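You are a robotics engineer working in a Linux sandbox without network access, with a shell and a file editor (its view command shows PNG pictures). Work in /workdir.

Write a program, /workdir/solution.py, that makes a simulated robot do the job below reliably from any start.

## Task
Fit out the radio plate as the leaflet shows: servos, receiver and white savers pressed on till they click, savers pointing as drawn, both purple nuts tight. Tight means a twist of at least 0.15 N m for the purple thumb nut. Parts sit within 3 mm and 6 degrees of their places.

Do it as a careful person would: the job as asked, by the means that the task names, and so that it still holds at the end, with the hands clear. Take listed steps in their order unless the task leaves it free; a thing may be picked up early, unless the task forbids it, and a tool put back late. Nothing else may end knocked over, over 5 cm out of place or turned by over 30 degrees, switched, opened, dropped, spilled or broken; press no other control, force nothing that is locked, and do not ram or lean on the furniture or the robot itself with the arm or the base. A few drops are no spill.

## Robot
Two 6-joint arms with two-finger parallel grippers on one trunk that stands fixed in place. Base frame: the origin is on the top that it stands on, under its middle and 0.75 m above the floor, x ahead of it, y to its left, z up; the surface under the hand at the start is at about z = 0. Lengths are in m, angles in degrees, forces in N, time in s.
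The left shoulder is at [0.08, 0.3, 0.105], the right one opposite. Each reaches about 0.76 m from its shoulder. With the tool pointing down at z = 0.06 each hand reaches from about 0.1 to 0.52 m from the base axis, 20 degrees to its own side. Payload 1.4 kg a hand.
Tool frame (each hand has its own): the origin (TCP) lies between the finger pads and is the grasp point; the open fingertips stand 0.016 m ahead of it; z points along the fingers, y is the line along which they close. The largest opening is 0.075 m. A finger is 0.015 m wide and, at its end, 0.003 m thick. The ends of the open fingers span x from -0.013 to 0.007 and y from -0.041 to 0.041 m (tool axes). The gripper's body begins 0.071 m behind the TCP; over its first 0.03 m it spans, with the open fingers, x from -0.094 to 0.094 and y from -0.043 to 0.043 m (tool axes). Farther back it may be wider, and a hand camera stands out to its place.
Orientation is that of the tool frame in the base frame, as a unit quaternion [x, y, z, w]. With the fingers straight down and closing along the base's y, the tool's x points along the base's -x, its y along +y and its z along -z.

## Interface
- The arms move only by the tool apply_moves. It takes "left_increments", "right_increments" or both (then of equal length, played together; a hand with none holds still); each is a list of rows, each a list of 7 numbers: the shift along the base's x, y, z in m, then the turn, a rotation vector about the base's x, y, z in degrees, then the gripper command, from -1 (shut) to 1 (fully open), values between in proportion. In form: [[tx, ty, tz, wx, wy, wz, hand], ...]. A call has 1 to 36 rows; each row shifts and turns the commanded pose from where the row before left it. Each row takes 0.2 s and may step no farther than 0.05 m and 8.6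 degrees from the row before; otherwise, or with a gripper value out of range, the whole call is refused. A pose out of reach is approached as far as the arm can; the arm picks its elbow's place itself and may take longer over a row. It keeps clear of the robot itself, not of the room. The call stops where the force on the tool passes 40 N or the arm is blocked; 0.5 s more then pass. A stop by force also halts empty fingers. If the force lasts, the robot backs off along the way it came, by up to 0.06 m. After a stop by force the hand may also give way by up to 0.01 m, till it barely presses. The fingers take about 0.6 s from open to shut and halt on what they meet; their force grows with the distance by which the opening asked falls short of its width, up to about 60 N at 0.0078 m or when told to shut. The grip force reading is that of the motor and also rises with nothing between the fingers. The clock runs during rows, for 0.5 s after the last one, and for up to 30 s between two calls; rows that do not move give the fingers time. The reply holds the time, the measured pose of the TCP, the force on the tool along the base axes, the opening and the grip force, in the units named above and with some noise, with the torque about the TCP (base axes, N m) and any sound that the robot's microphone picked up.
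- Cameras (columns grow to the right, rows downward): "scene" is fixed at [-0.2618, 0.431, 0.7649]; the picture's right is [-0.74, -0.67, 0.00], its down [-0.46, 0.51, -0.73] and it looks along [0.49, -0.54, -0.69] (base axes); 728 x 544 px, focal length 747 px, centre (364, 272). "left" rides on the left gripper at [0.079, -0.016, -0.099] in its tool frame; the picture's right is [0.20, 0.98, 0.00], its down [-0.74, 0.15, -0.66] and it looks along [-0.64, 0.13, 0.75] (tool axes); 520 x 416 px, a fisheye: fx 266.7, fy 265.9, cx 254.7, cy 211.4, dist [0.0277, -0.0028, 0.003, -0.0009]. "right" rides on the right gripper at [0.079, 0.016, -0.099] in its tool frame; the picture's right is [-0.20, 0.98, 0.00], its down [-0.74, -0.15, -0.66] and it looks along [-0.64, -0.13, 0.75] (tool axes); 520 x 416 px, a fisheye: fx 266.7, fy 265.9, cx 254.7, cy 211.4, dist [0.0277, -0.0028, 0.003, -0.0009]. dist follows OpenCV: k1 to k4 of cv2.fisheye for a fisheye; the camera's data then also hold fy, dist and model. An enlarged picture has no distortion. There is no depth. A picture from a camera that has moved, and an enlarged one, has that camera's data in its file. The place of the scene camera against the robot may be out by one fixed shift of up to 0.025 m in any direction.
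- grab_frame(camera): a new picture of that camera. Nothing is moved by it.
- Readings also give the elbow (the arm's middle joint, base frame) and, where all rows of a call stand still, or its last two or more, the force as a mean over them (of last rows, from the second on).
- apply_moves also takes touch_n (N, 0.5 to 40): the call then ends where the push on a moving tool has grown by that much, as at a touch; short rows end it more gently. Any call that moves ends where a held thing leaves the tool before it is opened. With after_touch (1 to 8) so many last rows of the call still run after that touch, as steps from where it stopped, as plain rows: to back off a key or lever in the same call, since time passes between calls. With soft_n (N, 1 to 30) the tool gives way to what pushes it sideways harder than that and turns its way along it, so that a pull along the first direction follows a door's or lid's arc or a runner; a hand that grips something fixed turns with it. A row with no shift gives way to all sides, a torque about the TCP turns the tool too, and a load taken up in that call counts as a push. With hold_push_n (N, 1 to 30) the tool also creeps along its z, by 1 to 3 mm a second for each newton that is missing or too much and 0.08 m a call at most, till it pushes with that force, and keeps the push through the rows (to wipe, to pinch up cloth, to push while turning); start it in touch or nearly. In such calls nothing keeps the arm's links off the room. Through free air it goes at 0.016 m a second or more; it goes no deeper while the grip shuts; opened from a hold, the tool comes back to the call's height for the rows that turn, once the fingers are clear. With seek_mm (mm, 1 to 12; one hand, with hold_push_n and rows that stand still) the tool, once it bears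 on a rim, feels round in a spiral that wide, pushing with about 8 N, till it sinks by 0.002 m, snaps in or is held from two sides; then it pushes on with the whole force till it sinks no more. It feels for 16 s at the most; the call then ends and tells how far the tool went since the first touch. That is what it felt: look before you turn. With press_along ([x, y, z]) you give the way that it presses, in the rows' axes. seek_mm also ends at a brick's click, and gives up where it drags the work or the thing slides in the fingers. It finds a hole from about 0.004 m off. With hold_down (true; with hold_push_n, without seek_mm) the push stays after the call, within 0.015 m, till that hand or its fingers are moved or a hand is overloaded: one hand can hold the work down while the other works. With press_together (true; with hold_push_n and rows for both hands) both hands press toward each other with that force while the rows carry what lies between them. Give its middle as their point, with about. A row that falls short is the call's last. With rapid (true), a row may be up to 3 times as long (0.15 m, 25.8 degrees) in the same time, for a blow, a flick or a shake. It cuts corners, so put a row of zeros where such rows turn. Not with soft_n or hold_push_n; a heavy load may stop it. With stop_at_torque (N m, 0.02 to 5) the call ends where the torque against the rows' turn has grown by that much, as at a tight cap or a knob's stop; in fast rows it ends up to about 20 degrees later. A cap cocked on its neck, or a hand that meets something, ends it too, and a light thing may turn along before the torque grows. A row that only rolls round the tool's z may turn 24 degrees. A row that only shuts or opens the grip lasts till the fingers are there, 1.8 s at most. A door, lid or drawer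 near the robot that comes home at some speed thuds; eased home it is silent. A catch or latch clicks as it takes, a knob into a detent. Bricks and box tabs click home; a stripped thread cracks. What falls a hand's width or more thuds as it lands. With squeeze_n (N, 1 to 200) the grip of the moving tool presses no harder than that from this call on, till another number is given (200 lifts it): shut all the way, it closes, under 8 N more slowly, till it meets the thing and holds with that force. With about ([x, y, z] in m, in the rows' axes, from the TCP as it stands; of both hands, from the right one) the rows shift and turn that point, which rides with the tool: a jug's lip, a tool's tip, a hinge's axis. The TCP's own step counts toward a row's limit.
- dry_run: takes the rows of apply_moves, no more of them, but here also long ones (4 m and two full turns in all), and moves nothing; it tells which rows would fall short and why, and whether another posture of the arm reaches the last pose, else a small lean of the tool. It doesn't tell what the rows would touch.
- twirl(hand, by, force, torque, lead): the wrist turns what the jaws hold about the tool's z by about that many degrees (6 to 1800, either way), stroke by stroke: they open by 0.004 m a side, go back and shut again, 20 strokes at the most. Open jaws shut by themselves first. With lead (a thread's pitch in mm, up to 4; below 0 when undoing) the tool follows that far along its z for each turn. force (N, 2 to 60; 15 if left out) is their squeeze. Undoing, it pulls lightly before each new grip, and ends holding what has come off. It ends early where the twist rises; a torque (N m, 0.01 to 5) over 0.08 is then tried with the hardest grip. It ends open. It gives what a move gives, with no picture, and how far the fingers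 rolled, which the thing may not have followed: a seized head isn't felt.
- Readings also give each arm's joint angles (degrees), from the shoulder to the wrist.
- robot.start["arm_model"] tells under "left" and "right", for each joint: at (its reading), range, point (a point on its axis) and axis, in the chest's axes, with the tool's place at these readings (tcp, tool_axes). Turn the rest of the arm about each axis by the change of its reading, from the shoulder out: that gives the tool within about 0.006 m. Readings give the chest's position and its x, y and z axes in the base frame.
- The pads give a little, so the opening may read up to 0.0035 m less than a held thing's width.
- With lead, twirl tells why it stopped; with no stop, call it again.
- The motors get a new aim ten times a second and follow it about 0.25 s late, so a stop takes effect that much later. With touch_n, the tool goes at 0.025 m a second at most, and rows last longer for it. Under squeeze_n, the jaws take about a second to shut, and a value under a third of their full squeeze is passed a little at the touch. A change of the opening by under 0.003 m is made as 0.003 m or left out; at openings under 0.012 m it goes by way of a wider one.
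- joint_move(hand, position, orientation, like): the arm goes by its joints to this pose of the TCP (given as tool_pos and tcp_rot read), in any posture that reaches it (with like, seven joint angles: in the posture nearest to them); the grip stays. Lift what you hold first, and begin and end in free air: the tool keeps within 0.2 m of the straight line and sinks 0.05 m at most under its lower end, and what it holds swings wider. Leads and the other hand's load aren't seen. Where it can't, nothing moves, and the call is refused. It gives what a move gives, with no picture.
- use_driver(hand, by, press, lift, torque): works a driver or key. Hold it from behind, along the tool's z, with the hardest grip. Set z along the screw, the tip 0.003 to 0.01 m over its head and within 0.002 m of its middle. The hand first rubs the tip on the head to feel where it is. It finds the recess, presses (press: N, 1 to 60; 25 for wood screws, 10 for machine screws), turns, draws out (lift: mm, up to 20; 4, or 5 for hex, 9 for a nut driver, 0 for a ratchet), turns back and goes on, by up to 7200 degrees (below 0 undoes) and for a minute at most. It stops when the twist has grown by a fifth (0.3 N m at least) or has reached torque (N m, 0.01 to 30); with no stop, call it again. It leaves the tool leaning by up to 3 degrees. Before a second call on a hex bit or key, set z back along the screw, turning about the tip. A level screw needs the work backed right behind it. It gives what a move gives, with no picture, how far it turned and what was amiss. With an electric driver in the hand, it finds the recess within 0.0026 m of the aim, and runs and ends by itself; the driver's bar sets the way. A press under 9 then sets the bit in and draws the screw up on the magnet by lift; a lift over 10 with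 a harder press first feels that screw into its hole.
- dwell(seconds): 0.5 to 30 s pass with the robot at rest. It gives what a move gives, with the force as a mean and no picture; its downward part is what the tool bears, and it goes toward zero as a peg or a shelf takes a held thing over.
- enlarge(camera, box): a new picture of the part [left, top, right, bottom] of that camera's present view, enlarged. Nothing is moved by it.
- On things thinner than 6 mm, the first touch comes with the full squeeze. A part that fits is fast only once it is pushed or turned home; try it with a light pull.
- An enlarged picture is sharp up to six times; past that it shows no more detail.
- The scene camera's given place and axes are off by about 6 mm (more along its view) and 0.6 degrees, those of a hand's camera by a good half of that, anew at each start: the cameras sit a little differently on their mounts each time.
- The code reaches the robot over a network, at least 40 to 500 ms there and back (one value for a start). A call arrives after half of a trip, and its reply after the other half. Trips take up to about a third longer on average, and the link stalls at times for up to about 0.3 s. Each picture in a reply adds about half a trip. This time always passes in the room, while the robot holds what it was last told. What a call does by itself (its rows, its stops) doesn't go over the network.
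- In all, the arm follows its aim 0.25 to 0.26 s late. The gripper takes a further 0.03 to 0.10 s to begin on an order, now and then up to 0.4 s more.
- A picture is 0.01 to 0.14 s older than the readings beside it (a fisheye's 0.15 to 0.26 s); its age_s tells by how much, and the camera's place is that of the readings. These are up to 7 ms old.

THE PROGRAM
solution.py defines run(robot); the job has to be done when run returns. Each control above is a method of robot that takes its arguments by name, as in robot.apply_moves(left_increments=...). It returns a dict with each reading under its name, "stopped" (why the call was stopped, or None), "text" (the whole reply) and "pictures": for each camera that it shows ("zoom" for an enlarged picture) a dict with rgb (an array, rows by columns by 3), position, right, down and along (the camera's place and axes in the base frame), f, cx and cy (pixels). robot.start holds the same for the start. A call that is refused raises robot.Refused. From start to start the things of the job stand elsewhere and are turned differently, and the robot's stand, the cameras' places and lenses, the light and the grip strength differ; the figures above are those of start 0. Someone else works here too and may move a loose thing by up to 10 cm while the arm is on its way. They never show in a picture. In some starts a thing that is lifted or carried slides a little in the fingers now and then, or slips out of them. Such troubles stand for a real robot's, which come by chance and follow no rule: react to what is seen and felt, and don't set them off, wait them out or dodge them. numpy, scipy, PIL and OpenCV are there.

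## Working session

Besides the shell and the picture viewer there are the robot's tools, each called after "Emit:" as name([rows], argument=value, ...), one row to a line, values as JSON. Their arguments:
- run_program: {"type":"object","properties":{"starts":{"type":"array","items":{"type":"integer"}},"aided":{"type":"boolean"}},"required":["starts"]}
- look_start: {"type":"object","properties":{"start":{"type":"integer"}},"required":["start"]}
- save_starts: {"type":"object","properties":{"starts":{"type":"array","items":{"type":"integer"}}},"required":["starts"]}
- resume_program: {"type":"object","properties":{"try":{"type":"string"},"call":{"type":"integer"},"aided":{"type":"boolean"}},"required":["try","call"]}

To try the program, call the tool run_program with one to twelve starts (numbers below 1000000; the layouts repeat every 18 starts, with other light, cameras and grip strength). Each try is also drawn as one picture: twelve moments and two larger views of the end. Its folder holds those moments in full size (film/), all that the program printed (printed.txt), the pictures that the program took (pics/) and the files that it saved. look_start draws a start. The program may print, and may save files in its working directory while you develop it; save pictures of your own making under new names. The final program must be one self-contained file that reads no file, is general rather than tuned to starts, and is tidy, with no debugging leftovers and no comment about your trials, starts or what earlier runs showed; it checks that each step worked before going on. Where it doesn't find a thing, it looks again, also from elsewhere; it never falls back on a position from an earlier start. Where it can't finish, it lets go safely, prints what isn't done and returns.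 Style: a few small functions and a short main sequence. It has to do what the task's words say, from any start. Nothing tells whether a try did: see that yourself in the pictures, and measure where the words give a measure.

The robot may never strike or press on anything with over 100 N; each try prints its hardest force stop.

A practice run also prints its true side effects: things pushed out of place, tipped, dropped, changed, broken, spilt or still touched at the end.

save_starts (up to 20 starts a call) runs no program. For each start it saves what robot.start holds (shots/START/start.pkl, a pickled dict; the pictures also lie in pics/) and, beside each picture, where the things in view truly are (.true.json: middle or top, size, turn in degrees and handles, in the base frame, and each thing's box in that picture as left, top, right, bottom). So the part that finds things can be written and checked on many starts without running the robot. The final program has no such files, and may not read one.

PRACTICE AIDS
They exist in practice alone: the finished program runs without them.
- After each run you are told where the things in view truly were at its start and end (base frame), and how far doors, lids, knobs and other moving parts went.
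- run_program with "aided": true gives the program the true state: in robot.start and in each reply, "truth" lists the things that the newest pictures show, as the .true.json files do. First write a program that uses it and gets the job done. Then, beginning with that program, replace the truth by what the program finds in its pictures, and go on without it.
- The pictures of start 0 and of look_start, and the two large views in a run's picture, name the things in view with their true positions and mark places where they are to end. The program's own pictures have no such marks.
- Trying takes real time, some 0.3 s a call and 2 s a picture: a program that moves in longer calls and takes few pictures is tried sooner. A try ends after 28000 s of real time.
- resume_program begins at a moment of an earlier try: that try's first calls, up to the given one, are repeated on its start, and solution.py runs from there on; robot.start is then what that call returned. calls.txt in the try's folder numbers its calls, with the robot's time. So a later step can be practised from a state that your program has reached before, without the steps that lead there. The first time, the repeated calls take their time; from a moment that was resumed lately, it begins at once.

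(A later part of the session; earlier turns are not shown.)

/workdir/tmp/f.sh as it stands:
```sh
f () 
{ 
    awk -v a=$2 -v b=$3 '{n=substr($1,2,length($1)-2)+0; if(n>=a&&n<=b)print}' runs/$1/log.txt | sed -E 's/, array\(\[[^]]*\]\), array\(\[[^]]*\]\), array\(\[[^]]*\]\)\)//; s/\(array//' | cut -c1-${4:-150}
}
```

```bash
cd /workdir && . tmp/f.sh; f 046_start253 222 490 150 | grep -v -E "see_held" | head -120
```

```text
[222] PLAN orange battery right 0 [0. 0.] None
[225] loose orange battery 0.82 0.82 [  -0.    -0.1    0.1   -1.6   -0.5 -180. ]
[225] see_loose score 0.82/180 [ 310.4 -199.2   11.5] 1.3s
[228] lower 0.4827087554635512
[231] too deep 0.7
[234] see_plate score 0.64/238 ([-1.5,  2.3,  0.8,  0.3,  0.6,  0.2]) 2.2s
[234] OFF orange b [18.5 19.5 53.9  2.9 -0.2  0.4] F [0.6, -0.5, 0.0] de 0.0
[239] see_plate score 0.39/293 FAILED 1.8s
[239] SETBACK the plate is not where it was
[245] see_plate score 0.51/415 ([-0.9, -0.8,  0.6,  0. ,  0.2,  0. ]) 2.5s
[249] find_plate score 0.69/462 [ 197.9   65.9 -144.8] 12.5s
[251] see_plate score 0.60/398 ([-0.4,  0.6,  0.8,  0.2,  0.1,  0. ]) 2.3s
[259] PLAN orange battery right 0 [0. 0.] None
[261] loose orange battery 0.78 0.78 [-0.   0.   0.1 -0.   0.   0. ]
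[261] see_loose score 0.78/183 [299.3 -27.1  10.9] 1.8s
[263] lower -0.3730053115744078
[266] too deep -11.6
[271] lower -0.9558751139823063
[278] see_plate score 0.72/309 ([-2.2,  2. ,  1. ,  0.4,  0.6,  0.1]) 1.9s
[278] OFF orange b [ 0.1  5.3 63.1 -1.7  0.2 -0.4] F [-1.5, -4.7, -3.3] de 0.0
[285] see_plate score 0.68/298 ([-1.9,  2.9,  1.2,  0.7,  0.5,  0.1]) 2.0s
[285] OFF orange b [ 1.9  3.  10.6 -1.8  0.9  0.7] F [0.4, 1.2, 1.6] de 0.0
[290] see_plate score 0.71/298 ([-1.4,  1.8,  1. ,  0.5,  0.5,  0.2]) 1.7s
[290] OFF orange b [ 0.   0.3 11.5  0.2 -0.1 -0. ] F [1.2, -0.1, 0.7] de 0.0
[293] see_plate score 0.71/295 ([-1.1,  1.4,  0.9,  0.5,  0.5,  0.1]) 1.2s
[293] OFF orange b [0.3 0.3 8.  0.3 0.1 0. ] F [0.2, 1.5, 6.7] de 0.0
[298] see_plate score 0.71/301 ([-0.5,  1. ,  1. ,  0.4,  0.4,  0. ]) 1.3s
[298] OFF orange b [-0.2 -0.6 12.7 -0.2  0.2 -0. ] F [0.7, -0.7, 1.5] de 0.0
[301] see_plate score 0.69/298 ([-0.6,  1.3,  0.8,  0.5,  0.4,  0.1]) 1.6s
[301] OFF orange b [ 0.3 -0.2  8.  -0.   0.4 -0.1] F [-0.3, 1.0, 6.0] de 0.0
[307] see_plate score 0.70/299 ([-0.7,  0.8,  0.9,  0.5,  0.4,  0. ]) 1.9s
[307] OFF orange b [-0.  -0.2 12.3 -0.   0.  -0.1] F [-0.5, -0.3, 0.7] de 0.0
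[310] see_plate score 0.69/299 ([-0.5,  0.7,  0.4,  0.4,  0.4, -0. ]) 1.8s
[310] OFF orange b [ 0.  -0.2  8.1  0.2  0.4 -0.1] F [-0.1, 1.4, 5.9] de 0.0
[316] see_plate score 0.71/299 ([-0.5,  0.6,  1.2,  0.4,  0.4,  0.1]) 1.1s
[316] OFF orange b [-0.3 -0.  11.2  0.3 -0.   0. ] F [0.9, -0.3, 0.1] de 0.0
[319] see_plate score 0.70/297 ([-0.6,  0.7,  0.6,  0.4,  0.4,  0. ]) 1.4s
[319] OFF orange b [-0.2  0.1  8.   0.7  0.5  0.2] F [0.0, 3.4, 7.0] de 0.0
[326] see_plate score 0.70/298 ([-0.4,  0.3,  0.7,  0.4,  0.3, -0. ]) 1.1s
[326] OFF orange b [ 0.5 -0.4 12.2 -0.3  0.1 -0. ] F [0.5, -0.1, 1.1] de 0.0
[329] see_plate score 0.69/300 ([-0.6,  0.8,  0.4,  0.4,  0.4,  0. ]) 1.4s
[329] OFF orange b [ 1.  -0.1  7.7 -0.3  0.3 -0.1] F [0.4, 2.4, 7.2] de 0.0
[335] see_plate score 0.71/294 ([-0.5,  0.4,  0.9,  0.4,  0.3, -0. ]) 1.2s
[335] OFF orange b [ 0.   1.1 11.5  0.  -0.  -0.4] F [2.0, 0.5, 0.5] de -1.5
[338] see_plate score 0.70/294 ([-0.6,  0.6,  0.4,  0.3,  0.4,  0. ]) 1.7s
[338] OFF orange b [-0.3  0.8  9.3  0.3  0.3 -0.2] F [-0.6, 2.0, 7.5] de -1.5
[344] see_plate score 0.72/302 ([-0.3,  0.4,  0.8,  0.4,  0.4,  0. ]) 1.4s
[344] OFF orange b [-0.4 -1.2 11.9  0.  -0.1  0.1] F [1.1, -0.2, 0.5] de -1.5
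[347] see_plate score 0.71/300 ([-0.4,  0.4,  0.8,  0.3,  0.4, -0. ]) 1.1s
[347] OFF orange b [-0.6  0.2 12.   0.3  0.1 -0. ] F [1.2, -0.1, -0.4] de -1.5
[350] see_plate score 0.71/295 ([-0.4,  0.5,  0.2,  0.3,  0.3, -0. ]) 1.7s
[350] OFF orange b [ 0.1  0.9  9.4  0.6  0.3 -0. ] F [-0.7, 2.9, 6.7] de -1.5
[356] see_plate score 0.71/302 ([-0.1,  0.4,  0.6,  0.3,  0.2, -0. ]) 1.5s
[356] OFF orange b [ 0.7 -1.8 11.3 -1.  -0.2 -0.4] F [0.4, -0.4, 0.6] de -1.5
[359] see_plate score 0.72/302 ([-0.2,  0.1,  0.6,  0.3,  0.2, -0. ]) 1.5s
[359] OFF orange b [ 0.2 -1.3 11.6 -0.3 -0.2  0.1] F [0.3, 0.5, 0.5] de -1.5
[362] see_plate score 0.69/297 ([-0.7,  0.5,  0.1,  0.3,  0.4,  0. ]) 1.5s
[362] OFF orange b [ 1.2  0.7  8.1  0.3 -0.1  0.2] F [0.9, 0.9, 5.6] de -1.5
[366] see_plate score 0.69/302 ([-0.3, -0. ,  0.5,  0.1,  0.2, -0. ]) 1.4s
[366] OFF orange b [ 2.  -0.7 11.3  0.1  0.   0.1] F [0.8, 0.5, 0.3] de -1.5
[369] see_plate score 0.69/299 ([-0.3,  0.1,  0.5,  0.2,  0.2,  0. ]) 1.3s
[369] OFF orange b [ 1.3  0.5 11.9 -0.1 -0.1  0.1] F [0.5, -0.1, 0.2] de -1.5
[372] see_plate score 0.68/299 ([-0.4,  0.4,  0.2,  0.2,  0.2,  0. ]) 1.3s
[372] OFF orange b [ 1.7  0.2  7.5 -2.5  0.1  0.2] F [-0.2, 2.2, 7.5] de -1.5
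[377] see_plate score 0.72/300 ([-0.4, -0. ,  0.6,  0.2,  0.4, -0. ]) 1.6s
[377] OFF orange b [ 0.6  0.1 11.1  0.3 -0.1  0.3] F [0.8, -0.7, 0.8] de -3.0
[381] see_plate score 0.70/293 ([-0.4,  0.4,  0.3,  0.4,  0.3,  0. ]) 1.9s
[381] OFF orange b [ 1.2  1.6 12.9  0.1 -0.1 -0.1] F [0.8, 0.1, 0.9] de -3.0
[384] see_plate score 0.69/290 ([-0.5,  1. , -0.1,  0.5,  0.4, -0. ]) 1.7s
[384] OFF orange b [ 1.6  1.9  9.5  0.2  0.1 -0. ] F [-0.2, 4.1, 9.0] de -3.0
[388] see_plate score 0.71/291 ([-0.6,  0.1,  1.2,  0.2,  0.5, -0. ]) 1.7s
[388] OFF orange b [-1.   1.  10.8  0.   0.1 -0. ] F [0.7, -1.1, 1.3] de -3.0
[391] see_plate score 0.72/295 ([-0.6,  0.5,  0.3,  0.3,  0.4, -0. ]) 1.7s
[391] OFF orange b [-0.7  1.3  9.4  0.4  0.4  0.1] F [0.5, 1.3, 6.1] de -3.0
[395] see_plate score 0.73/277 ([-0.2, -0.3,  0.6,  0.1,  0.3, -0. ]) 1.6s
[395] OFF orange b [-1.9 -1.3 11.   0.   0.2  0.1] F [0.8, 0.2, 1.0] de -3.0
[400] see_plate score 0.73/295 ([-0.4,  0. ,  0.5,  0.2,  0.5,  0. ]) 1.2s
[400] OFF orange b [-1.3 -0.4 12.1 -0.1  0.1 -0.1] F [0.1, 0.2, 0.7] de -3.0
[403] see_plate score 0.72/294 ([-0.8,  0.6, -0.1,  0.2,  0.5, -0. ]) 1.4s
[403] OFF orange b [-1.   1.1  9.4  0.5  0.3 -0.1] F [-0.2, 2.2, 6.4] de -3.0
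[407] see_plate score 0.73/284 ([-0.3,  0.1,  0.5,  0.2,  0.3,  0. ]) 1.9s
[407] OFF orange b [-1.4 -1.8 11.2  0.3 -0.1 -0. ] F [0.0, 0.2, 2.8] de -3.0
[412] see_plate score 0.73/302 ([-0.3, -0. ,  0.7,  0.1,  0.3, -0. ]) 1.3s
[412] OFF orange b [-0.5 -1.2 12.  -0.1 -0.  -0. ] F [0.2, 0.1, 0.4] de -3.0
[415] see_plate score 0.74/301 ([-0.3,  0.7,  0.1,  0.2,  0.3, -0. ]) 1.2s
[415] OFF orange b [-0.6 -1.  11.1  0.2  0.3  0.3] F [-0.1, 3.9, 10.5] de -3.0
[420] see_plate score 0.73/301 ([-0.5, -0. ,  0.5,  0.1,  0.2,  0. ]) 1.2s
[420] OFF orange b [ 0.  -2.  10.6  0.1 -0.3 -0.2] F [1.9, -0.1, 0.4] de -0.5
[423] see_plate score 0.71/299 ([-0.2,  0.1,  0.4,  0.2,  0.2, -0.1]) 1.3s
[423] OFF orange b [ 1.3 -1.3 11.8  0.  -0.1 -0.1] F [0.1, -0.5, 0.7] de -0.5
[426] see_plate score 0.69/299 ([-0.5,  0.7,  0.1,  0.3,  0.3,  0. ]) 1.7s
[426] OFF orange b [ 2.  -0.   7.1  0.3 -0.1 -0.1] F [0.4, 1.1, 5.5] de -0.5
[427] SETBACK it does not go in
[439] PLAN orange battery right 0 [0. 0.] None
[441] loose orange battery 0.76 0.76 [ -0.    0.    0.1   0.4  -0.9 180. ]
[441] see_loose score 0.76/183 [300.8 -26.6   9.1] 1.2s
[443] lower -0.30933591944422995
[445]   >> apply_moves stopped in row 8 (right hand): the held thing left the tool; the commanded pose is now the measured one
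[447] SETBACK it is not in the fingers as it should be
[453] PLAN orange battery right 0 [0. 0.] None
[455] loose orange battery 0.80 0.76 [  0.1  -0.1   0.4   0.6   3.4 179.9]
[455] see_loose score 0.80/183 [304.5 -22.5  11.2] 1.2s
[459] lower 0.21439326506637185
[462] too deep 0.0
[465] see_plate score 0.73/325 ([-0.2, -1.4, -0.2,  0.1,  0.5, -0.1]) 1.8s
[465] OFF orange b [ 2.1 -3.9 53.2  0.8 -0.2  0.3] F [-0.3, -4.4, -3.5] de 0.0
[470] see_plate score 0.67/306 ([-0.1,  1.3,  1.4,  0.3,  0.1,  0. ]) 1.6s
[470] OFF orange b [ 1.9  2.5 10.8 -0.2 -0.5  0.1] F [2.2, -0.6, 2.1] de 0.0
[474] see_plate score 0.69/310 ([ 0.3,  0.8,  0.9,  0.4,  0.1, -0.1]) 1.4s
[474] OFF orange b [ 0.3 -0.8 13.   0.1 -0.3  0.3] F [0.7, -0.8, 0.6] de 0.0
[477] see_plate score 0.68/311 ([-0.2,  0.5,  0.3,  0.2,  0. ,  0. ]) 1.4s
[477] OFF orange b [ 0.5 -0.6  3.8 -0.1 -0.2  0.3] F [0.4, -0.9, 0.5] de 0.0
[479] press 4 [ 0.4 -0.1 -0.2 -0.1 -0.2 -0.4] [-0.2, 0.9, 5.3]
[481] see_plate score 0.66/309 ([-0.3,  0.2, -0. ,  0. ,  0.2, -0. ]) 1.8s
[481] OFF orange b [ 0.2  0.1  0.6  0.4  0.5 -0.1] F [-0.2, 0.9, 5.3] de 0.0
[484] see_plate score 0.72/364 ([ 0.3, -0.9,  0.8,  0.1,  0.2, -0. ]) 1.3s
[485] placed [-0.4  0.2 -0.6  0.1  0.5  0.3] 0.36711150645819807
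[485] see_placed score 0.78/103  2.6s
[485] CHECKPOINT 5
[485] STEP 6 t 979.8
```

```bash
cd /workdir && ls && wc -l src/* && cat tmp/stub.py && ls runs | tail -15
```

```text
__pycache__
build.py
core.py
dev.py
exp.py
final.py
fitdims.py
harness.py
mont.py
pics
py
refine.py
runs
shapes.py
shots
sol.py
solution.py
src
start0
tmp
vis.py
  129 src/a_geometry.py
  140 src/b_shapes.py
  248 src/c_vision.py
  204 src/d_arm.py
  135 src/e_room.py
  199 src/f_parts.py
  285 src/g_bench.py
  185 src/i_carry.py
   88 src/j_nuts.py
   63 src/k_main.py
 1676 total
import sys; sys.path.insert(0,'/workdir')
import dev
def run(robot): dev.go(robot,limit=1500)
044_start247
044_start251
045_start224
046_start219
046_start221
046_start224
046_start231
046_start247
046_start252
046_start253
046_start254
046_start256
046_start258
046_start259
046_start261
```

```bash
cd /workdir && cat src/i_carry.py
```

```text
# ---------------------------------------------------------------- picking and placing

OVER_THE_STUDS = 0.1
AIMS = np.vstack([np.zeros((4, 2)), circle(0, 0, 0.8, 4), circle(0, 0, 1.5, 6)]) * MM


class Carry:
    """A part that an arm has picked up. `seen` is its pose in the tool's frame as the camera has it."""

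    def __init__(self, bench, part, arm, grasp, lean, twist):
        self.bench, self.part, self.arm, self.grasp = bench, part, arm, grasp
        arm.opening, self.depth_error, self.clicks_before = grasp.opening, 0.0, arm.clicks
        bench.travel(arm, raised(askew(arm, part.pose @ grasp.pose, lean, twist), 0.03))
        bench.see_loose(arm, part)
        taken_at, too_deep = self.take(lean, twist)
        say('too deep %.1f' % (too_deep / MM))
        if grasp in part.fitting_grasps and abs(too_deep) > 4.5 * MM:
            arm.glide(taken_at, 3 * MM)
            self.let_go(0.016)
            part.pose = raised(part.pose, too_deep)
            self.take(lean, twist)

    def take(self, lean, twist):
        """Grips and lifts the part; gives where the tool took it, and how much too deep it is in the fingers."""
        arm, part, grasp = self.arm, self.part, self.grasp
        T = askew(arm, part.pose @ grasp.pose, lean, twist)
        arm.land(raised(T, 0.014), 1.2 * MM)
        arm.lower(T)
        arm.grip(0)
        if abs(arm.width - grasp.width + MM) > 3 * MM:
            raise Setback("the grasp missed")
        meant = inv(askew(arm, part.pose @ grasp.pose, lean, 0)) @ part.pose
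        arm.carry, self.seen, taken_at = self, meant, arm.tool
        arm.glide(raised(taken_at, 0.03))
        self.look()
        return taken_at, (taken_at @ (self.seen - meant))[2, 3]

    @property
    def held(self):
        return pose(self.depth_error * unit(self.seen[:3, 3] - self.arm.mount[:3, 3])) @ self.seen

    @property
    def clicked(self):
        return self.arm.clicks > self.clicks_before

    def look(self):
        self.seen = self.bench.see_held(self.arm, self.part, self.seen)

    def let_go(self, room):
        self.arm.carry = None
        self.arm.grip(self.arm.width + room)
        self.arm.glide(raised(self.arm.tool, 0.033))

    def draw_out(self, height):
        """Lifts the part; a nut is first turned back, in case its thread has caught."""
        arm = self.arm
        if self.part.threaded:
            arm.glide(turned(arm.tool, 12 * DEG * Z, (arm.tool @ self.held)[:3, 3]))
        arm.glide(raised(arm.tool, height), 3 * MM)

    def set_down(self, T):
        arm = self.arm
        self.bench.travel(arm, raised(T, 0.03) @ inv(self.held))
        with suppress(Setback):
            self.look()
            arm.land(raised(T, 0.005) @ inv(self.held), 3 * MM)
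        arm.glide(raised(T, -0.002) @ inv(self.held), 2 * MM)
        arm.relax()
        self.part.pose = T
        self.let_go(0.016)

    def put_aside(self):
        """Sets the part down on a free spot, in whichever way suits the arm best."""
        part, obstacles = self.part, self.bench.obstacles(self.part)
        places = [T for spot in free_spots(obstacles, part) for T in part.lyings(spot, part.rests)]
        if not places:
            raise Setback("no room to put it down")
        self.set_down(min(places, key=lambda T: stance_cost(self.arm, T @ inv(self.held), self.grasp, obstacles, 0.03)))

    def offset(self, place):
        """Looks how the part stands against a place on the plate."""
        self.look()
        self.plate = self.bench.see_plate(self.arm, screens=[(self.part.shape, self.arm.tool @ self.seen)], near=place)
        return gap(place, inv(self.plate) @ self.arm.tool @ self.held)

    def approach(self, place):
        """Brings the part high over its place, and from there straight down."""
        T = self.bench.plate @ place @ inv(self.held)
        self.bench.travel(self.arm, raised(T, self.part.entry + 0.012), T[2, 3] - place[2, 3] + OVER_THE_STUDS)
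        self.offset(place)
        self.part.pose = self.bench.plate @ place
        self.arm.glide(raised(self.plate @ place, self.part.entry + 0.012) @ inv(self.held))

    def line_up(self, place, aim):
        """Holds the part just over the mouth of its place; gives its height."""
        for attempt in range(4):
            self.arm.land(self.plate @ pose((*aim, self.part.entry + 0.003)) @ place @ inv(self.held), 0.6 * MM)
            off = self.offset(place)
            if norm(off[:2] - aim) < (0.8 + 0.15 * attempt) * MM and norm(off[3:]) < 2 * DEG:
                break
        return off[2]

    def enter(self, place):
        """Feeds the part into the mouth of its place, and gives its height there.

        If it catches, it stands on the rim, which tells how far the camera is out; it is lifted for another try."""
        arm, entry = self.arm, self.part.entry
        inside = entry - (MM if self.part.threaded else min(3 * MM, entry / 3))
        for aim in AIMS:
            height = self.line_up(place, aim)
            arm.glide(raised(arm.tool, entry - height - 0.006), 1.5 * MM)
            *aside, height = self.offset(place)[:3]
            if norm(aside) < 4 * MM and height < inside:
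                return height
            if norm(aside) < 4 * MM and abs(height - entry) > MM:
                self.depth_error = np.clip(self.depth_error + 1.2 * (height - entry), -3 * MM, 4 * MM)
            self.draw_out(max(0, entry - height) + 0.004)
        raise Setback("it does not go in")

    def seat(self, place):
        """Takes the part down to its seat."""
        for _ in range(2):
            height = self.enter(place)
            self.arm.glide(raised(self.arm.tool, -height - 0.002), 3 * MM)
            self.arm.press(12 if self.part.clicks else 4)
            if self.clicked or norm(self.offset(place)[:3]) < 5 * MM:
                return
            self.draw_out(self.part.entry + 0.004)
        raise Setback("it does not go home")

    def take_higher(self):
        """Lets the seated part settle and grips it higher up, in case the fingertips bear on the plate."""
        higher = raised(self.arm.tool, 3.5 * MM)
        self.arm.grip(self.grasp.opening)
        self.arm.glide(raised(higher, 0.012), 3 * MM)
        self.arm.land(higher, 1 * MM, 3)
        self.arm.grip(0)
        self.arm.glide(raised(self.arm.tool, -2 * MM), 1.5 * MM)

    def click(self):
        """Pushes harder and harder till the part clicks."""
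        for push, force in enumerate((18, 24, 18, 24, 30)):
            if push == 2 and not self.clicked:
                self.take_higher()
            if not self.clicked:
                self.arm.press(force)


def fetch(bench, part, place):
    """Gets the part into a hand that can put it in its place. A grasp counts as poor till it has served."""
    for _ in range(6):
        bench.search([part])
        if part.pose is None:
            raise Setback("it is not to be found")
        arm, grasp, slant, stop = plan(bench.arms, part, bench.plate @ place, bench.obstacles(part))
        say('PLAN', part.name, arm.name, grasp.tilt, slant, None if stop is None else stop[:3, 3] / MM)
        if not arm.calibrated:
            bench.look_about(arm)
            continue
        doubt = 5 + grasp.drawback
        part.discourage(grasp, doubt)
        carry = Carry(bench, part, arm, grasp, *slant)
        if stop is None:
            return carry
        carry.set_down(stop)
        part.discourage(grasp, -doubt)
    raise Setback("no good hold on it")


def fit(bench, part, place):
    """Puts a part in its place, presses it home, and checks that it stays there."""
    carry = fetch(bench, part, place)
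    arm, obstacles = carry.arm, bench.obstacles(part)
    place = min(part.twins(place), key=lambda twin: stance_cost(
        arm, bench.plate @ twin @ inv(carry.held), carry.grasp, obstacles, part.entry + 0.012))
    carry.approach(place)
    carry.seat(place)
    if part.clicks:
        carry.click()
    carry.let_go(0.008)
    if part.clicks and not carry.clicked:
        raise Setback("it has not clicked")
    if part.swivels or not part.clicks:
        bench.see_placed(arm, part, place)
    part.place = place
```

```bash
cd /workdir && cat src/d_arm.py src/k_main.py src/j_nuts.py
```

```text
# ---------------------------------------------------------------- cameras and arms

FULL_OPENING = 0.075
JOINT_PLAY = np.radians([[-0.42, -1.4, -1.25, -0.6, -0.65, -0.58], [0.42, 0.95, 0.55, 0.95, 0.75, 0.6]])
GIVE = np.array([2.5, 8, 6, 4, 4, 4])
EASING = (1, 1, 0.8, 0.6, 0.4, 0.3, 0.2, 0.1, 0.05, 0, 0)
STIFFNESS = np.array([80, 80, 80, 18, 15, 10])  # N m for each radian


def between(a, b):
    """Evenly spaced joint angles from a (left out) to b."""
    return list(np.linspace(a, b, int(np.abs((b - a) / np.radians([4, 4, 4, 5, 5, 7])).max()) + 2)[1:])


class Camera:
    """Its place is `mount` from where it is carried; `screens` are things that hide some of its view."""
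    tool, screens = np.eye(4), []

    def __init__(self, robot, name):
        self.robot, self.name, self.lens = robot, name, robot.start["pictures"][name]
        self.mount = given_pose(self.lens)

    def picture(self):
        return View(self.robot.grab_frame(camera=self.name)["pictures"][self.name], self.tool @ self.mount)

    def clear_pixels(self, view):
        return np.ones(view.rgb.shape[:2], bool)

    def zoom(self, points, margin):
        """An enlarged picture of these points and `margin` metres around them."""
        whole = View(self.lens, self.tool @ self.mount)
        pixels = whole.pixels(points).clip(0, whole.size - 1)
        half = np.ptp(pixels, axis=0).max() / 2 + margin * whole.focal[0] / norm(np.mean(points, axis=0) - whole.eye)
        half = np.clip(half, 42, whole.size[1] / 2 - 1)
        middle = ((pixels.min(0) + pixels.max(0)) / 2).clip(half, whole.size - 1 - half)
        reply = self.robot.enlarge(camera=self.name, box=[int(v) for v in (*middle - half, *middle + half)])
        return View(reply["pictures"]["zoom"], whole.pose)


class Arm(Camera):
    """Works in true poses: the offsets of its foot and joints are allowed for, and so is their friction."""

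    def __init__(self, robot, side):
        super().__init__(robot, side)
        self.reply, self.outward = robot.start, 1 if side == "left" else -1
        self.foot = self.given_foot = FOOT * [1, self.outward, 1]
        self.offsets, self.joint_play, self.opening, self.clicks = np.zeros(6), JOINT_PLAY.copy(), FULL_OPENING, 0
        self.aim = self.read_pose = self.pose_in(robot.start)
        self.mount = inv(self.read_pose) @ self.mount
        self.parked, self.calibrated, self.carry = True, False, None

    def pose_in(self, reply):
        return pose(reply[self.name + "_tool_pos"], Rotation.from_quat(reply[self.name + "_tcp_rot"]).as_matrix())

    def call(self, control, **arguments):
        self.reply = getattr(self.robot, control)(**arguments)
        heard = " ".join(line for line in self.reply["text"].splitlines() if line.startswith("heard"))
        self.clicks += heard.count("snap") - heard.count("pop")
        self.read_pose = self.pose_in(self.reply)
        return self.reply

    @property
    def joints(self):
        return joints_for(self.given_foot, self.read_pose) + self.offsets

    @property
    def command(self):
        return joints_for(self.given_foot, self.aim) + self.offsets

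    @property
    def tool(self):
        return tool_at(self.foot, self.joints)

    @property
    def width(self):
        return self.reply[self.name + "_width"]

    @property
    def screens(self):
        return [(fingers_shape(self.width), self.tool)]

    def clear_pixels(self, view):
        """The pixels that the hand does not cover."""
        covered = np.zeros(view.rgb.shape[:2], np.uint8)
        covered[int(0.75 * len(covered)):] = 1
        for finger in np.split(hand_points(self.width)[len(HAND_BODY):], 2):
            cv2.fillConvexPoly(covered, cv2.convexHull(np.int32(view.pixels(put(self.tool, finger)))), 1)
        return cv2.dilate(covered, np.ones((7, 7))) == 0

    def first_doubt(self):
        """Covariance of the joints' and the foot's offsets: at the start the tool is about where it is read."""
        causes = np.block([[3 * DEG * np.eye(6), np.zeros((6, 3))],
                           [-3 * DEG * jacobian(self.foot, self.joints)[:3], 5 * MM * np.eye(3)]])
        return causes @ causes.T

    def reaches(self, T, margin=4 * DEG):
        """Joint angles for a tool pose, or None."""
        q = joints_for(self.foot, T)
        read = q - self.offsets
        return q if np.all((read > JOINT_RANGE[:, 0] + margin) & (read < JOINT_RANGE[:, 1] - margin)) else None

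    def play(self, rows, **options):
        """Plays rows of steps; tells whether all of them ran."""
        grip = 2 * self.opening / FULL_OPENING - 1
        reply = self.call("apply_moves", **{self.name + "_increments": [[*row, grip] for row in rows]}, **options)
        complete = not reply["stopped"] and "out of reach" not in reply["text"]
        if not complete:
            self.relax()
        return complete

    def relax(self):
        """Makes the pose that the arm is in its command, after the robot has changed that by itself."""
        self.aim = self.read_pose
        with suppress(self.robot.Refused):
            self.call("joint_move", hand=self.name, position=list(self.aim[:3, 3]),
                      orientation=list(Rotation.from_matrix(self.aim[:3, :3]).as_quat()),
                      like=list(self.reply[self.name + "_joint angles"]))

    def send(self, commands, **options):
        """Plays joint commands; tells whether all of them ran."""
        rows = []
        for q in commands:
            step = gap(self.aim, tool_at(self.given_foot, np.clip(q - self.offsets, *(JOINT_RANGE + [DEG, -DEG]).T)))
            count = int(max(norm(step[:3]) / 0.045, norm(step[3:]) / (8 * DEG))) + 1
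            rows += [np.r_[step[:3], step[3:] / DEG] / count] * count
            self.aim = nudge(self.aim, step)
        return all(self.play(rows[first:first + 36], **options) for first in range(0, len(rows), 36))

    def follow(self, path, **options):
        """Moves through true joint angles. A joint first gives a little, then slips, so its command leads it."""
        q = self.joints
        lead = self.command - q
        low, high = np.minimum(self.joint_play[0], lead), np.maximum(self.joint_play[1], lead)
        commands = []
        for step in np.diff([q, *path], axis=0):
            if np.abs(step).max() > DEG:
                low, high = self.joint_play
            q, lead = q + step, np.clip(lead + GIVE * step, low, high)
            commands.append(q + lead)
        return self.send(commands + commands[-1:] * 3, **options)

    def glide(self, T, pace=6 * MM):
        """Moves the tool in a straight line."""
        start = self.tool
        step = gap(start, T)
        count = int(max(norm(step[:3]) / pace, norm(step[3:]) / (3 * DEG))) + 1
        return self.follow([joints_for(self.foot, nudge(start, step * (k + 1) / count)) for k in range(count)])

    def land(self, T, tolerance, tries=6):
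        """Comes down on T with a short run-up of every joint, learning their play, till it is near enough sideways."""
        q = joints_for(self.foot, T)
        run_up = np.linalg.solve(jacobian(self.foot, q), [0, 0, -10 * MM, 0, 0, 0])
        run_up[[0, 1, 4, 5]] = np.maximum(run_up[[0, 1, 4, 5]], 0) + DEG
        way = (run_up > 0).astype(int), np.arange(6)
        for attempt in range(tries):
            back = run_up + np.sign(run_up) * np.ptp(JOINT_PLAY, axis=0)
            if not self.send([q + self.joint_play[way] - back * share for share in EASING]):
                raise Setback("a move was cut short")
            if norm(gap(self.tool, T)[:3]) > 0.02:
                break
            self.joint_play[way] += 0.6 * np.clip(q - self.joints, -0.6 * DEG, 0.6 * DEG)
            self.joint_play = self.joint_play.clip(JOINT_PLAY - 0.8 * DEG, JOINT_PLAY + 0.8 * DEG)
            if norm(gap(self.tool, T)[:3] * [1, 1, 0.35]) < tolerance * (1 + 0.12 * attempt):
                return
        if norm(gap(self.tool, T)[:3] * [1, 1, 0.5]) > 5 * MM:
            raise Setback("something is in the way")

    def lower(self, T):
        """Glides down to T, and makes up for the height that the joints miss by sticking or slipping."""
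        goal = T
        for _ in range(3):
            self.glide(goal, 3 * MM)
            missed = T[2, 3] - self.tool[2, 3]
            say('lower', missed / MM)
            if abs(missed) < 2.5 * MM:
                return
            if missed < -9 * MM:
                raise Setback("something is in the way")
            goal = raised(goal, 0.6 * np.clip(missed, -6 * MM, 6 * MM))

    def press(self, force):
        """Pushes straight down for a moment: each joint is led by as much as its share of the force bends it."""
        rest, lead = self.command, -jacobian(self.foot, self.joints)[2] * force / STIFFNESS
        self.send([rest + lead * share for share in (0.25, 0.5, 0.75, 1, 1, 1, 1, 1, 0.6, 0.3, 0, 0)])

    def grip(self, opening):
        self.opening = min(opening, FULL_OPENING)
        self.play(np.zeros((3, 6)))

    def find_mount(self):
        """Finds how the camera sits on the hand from the outline of the fingers."""
        sightings = []
        for opening in (0.015, 0.042, FULL_OPENING):
            self.grip(opening)
            shape = fingers_shape(self.width)
            view = self.zoom(put(self.tool, shape.hull[shape.hull[:, 2] > -0.02]), 8 * MM)
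            view.pose = self.mount
            sightings.append((shape, view))
        shape, view = sightings[0]
        guesses = [pose(self.mount[:3, 2] * depth * MM) for depth in (-10, -5, 0, 5, 10)]
        starts = [recognise(shape, [T], view, 10 * MM, trust(4, 0.3)).pose for T in guesses]
        self.mount = inv(best_of(Match(sightings, T, trust(4, 0.3), np.eye(4)) for T in starts).pose) @ self.mount


# ---------------------------------------------------------------- the job

TRIES = 12


def recover(bench):
    """Backs off, looks about and puts down what is still held."""
    for arm in bench.arms:
        if not arm.carry or arm.carry.part.place is not None or arm.width < 4 * MM:
            arm.carry = None
            arm.grip(max(arm.opening, arm.width + 0.012))
        if not arm.parked:
            arm.relax()
            arm.joint_play = JOINT_PLAY.copy()
            if arm.carry:
                arm.carry.draw_out(0.03)
            else:
                arm.glide(raised(arm.tool, 0.03))
    bench.take_stock()
    for carry in [arm.carry for arm in bench.arms if arm.carry]:
        carry.put_aside()


def attempt(bench, name, step, *arguments):
    """Runs a step, and again after each setback."""
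    for number in range(TRIES):
        try:
            if number:
                recover(bench)
            return step(bench, *arguments)
        except Setback as setback:
            say('SETBACK', setback)
            print(f"Setback with {name}: {setback}.")
    raise Setback("too many setbacks")


def run(robot):
    parts = [servo("blue"), servo("red"), receiver(), battery(), bar(), nut(), nut(), saver(), saver()]
    steering, throttle, radio, pack, clamp, *nuts, first_saver, second_saver = parts
    steps = [("finding the plate and the parts", Bench.get_ready),
             ("the steering servo", fit, steering, in_plate(-74, 0, 16)),
             ("the speed servo", fit, throttle, in_plate(-30, 0, 16)),
             ("the receiver", fit, radio, in_plate(14, 0, 43.5)),
             ("the battery", fit, pack, in_plate(66, 0, 43.5)),
             ("the battery bar", fit, clamp, in_plate(66, 0, 72.5)),
             ("the first nut", start_nut, nuts[0], in_plate(66, 35, 80.5)),
             ("the second nut", start_nut, nuts[1], in_plate(66, -35, 80.5)),
             ("tightening the nuts", tighten, nuts),
             ("the steering saver", fit, first_saver, in_plate(-74, -10, 56)),
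             ("the speed saver", fit, second_saver, in_plate(-30, -10, 56))]
    bench = Bench(robot, parts)
    try:
        while steps:
            attempt(bench, *steps[0])
            steps.pop(0)
        print("The radio plate is fitted out.")
    except (Setback, robot.Refused) as trouble:
        print(f"Not done ({trouble}): {', '.join(name for name, *_ in steps)}.")
        with suppress(Setback, robot.Refused):
            recover(bench)
    for arm in bench.arms:
        with suppress(Setback, robot.Refused):
            bench.park(arm)
# ---------------------------------------------------------------- the nuts

TWIST_LOOSE, TWIST_TIGHT, NOTCH = 0.18, 0.38, 3 * DEG


def stroke_for(bench, arm, nut, place, held, lift=0.0):
    """The longest run of places, a notch apart, through which the arm can turn a nut clockwise."""
    obstacles, longest, run, roll = bench.obstacles(nut), [], [], -np.inf
    for angle in np.arange(0, 600 * DEG, NOTCH):
        T = bench.plate @ raised(place, 1.5 * MM) @ flat(0, 0, -angle) @ inv(held)
        roll, last_roll = joints_for(arm.foot, T)[5], roll
        free = abs(roll) < 100 * DEG and stance_cost(arm, T, nut.grasps[0], obstacles, 0 if run else lift) < 7
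        run = (run if roll > last_roll else []) + [place @ flat(0, 0, -angle)] if free else []
        longest = max(longest, run, key=len)
    return longest


def wind(arm, poses):
    """Turns the tool through the poses: briskly, but notch by notch while it feels a twist.

    Gives the angle turned, and whether the nut came tight."""
    path, k, easy, stiff, hard = [joints_for(arm.foot, T) for T in poses], 1, 0, 0, 0
    while k < len(path) and hard < 2 and stiff < 12:
        if easy < 3:
            arm.follow([path[k]])
            twist = arm.reply[arm.name + "_moment"][2]
            say('twist', k, twist)
            easy, stiff = (easy + 1, 0) if twist < TWIST_LOOSE else (0, stiff + 1)
            k, hard = k + 1, hard + 1 if twist > TWIST_TIGHT else 0
        else:
            arm.follow(path[k:k + 4] + path[k + 4:-1:2] + path[-1:], stop_at_torque=0.25)
            k, easy = max(k + 1, np.abs(np.array(path)[:, 5] - arm.joints[5]).argmin() + 2), 0
    arm.relax()
    return k * NOTCH, hard == 2


def start_nut(bench, nut, place):
    """Sets a nut on its stud and gives it a first turn."""
    carry = fetch(bench, nut, place)
    stroke = stroke_for(bench, carry.arm, nut, place, carry.held, 0.022)
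    if not stroke:
        raise Setback("no room to turn it")
    carry.approach(stroke[0])
    height = carry.enter(stroke[0])
    nut.place = place
    nut.turned, _ = wind(carry.arm, [raised(carry.plate @ T, height - 0.002) @ inv(carry.held) for T in stroke])
    carry.let_go(0.016)


def turn_nut(bench, nut):
    """One stroke on a nut that is on its stud; tells whether it came tight."""
    choices = [(arm, grasp, stroke_for(bench, arm, nut, nut.place, inv(grasp.pose)))
               for arm in bench.arms for grasp in nut.grasps[:3]]
    arm, grasp, stroke = max(choices, key=lambda c: len(c[2]) * (3 - 2 * c[0].parked) / (1 + abs(c[1].tilt) / 30))
    if not stroke:
        raise Setback("no room to turn it")
    bench.calibrate(arm)
    arm.opening = grasp.opening
    start = bench.plate @ stroke[0] @ grasp.pose
    bench.travel(arm, start, start[2, 3] + 0.024)
    plate = bench.see_plate(arm, near=nut.place)
    poses = [raised(plate @ place @ grasp.pose, max(0.5, 2 - 0.2 * k) * MM) for k, place in enumerate(stroke)]
    arm.land(poses[0], 1 * MM, 3)
    arm.grip(0)
    if abs(arm.width - grasp.width + MM) > 3 * MM:
        raise Setback("the grasp missed")
    angle, tight = wind(arm, poses)
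    nut.turned += angle
    say('NUT', nut.place[1, 3], round(nut.turned / DEG), tight)
    arm.grip(grasp.opening)
    arm.glide(raised(arm.tool, 0.022))
    return tight


def tighten(bench, nuts):
    """Runs the nuts down by turns, since the bar would tip on the battery, and tries each once more at the end."""
    for _ in range(2):
        loose = list(nuts)
        while loose:
            nut = min(loose, key=lambda nut: nut.turned)
            if nut.turned > 10 * 2 * np.pi:
                raise Setback("a nut does not come tight")
            if turn_nut(bench, nut):
                if nut.turned < 4 * 2 * np.pi:
                    raise Setback("a nut binds before it is down")
                loose.remove(nut)
```

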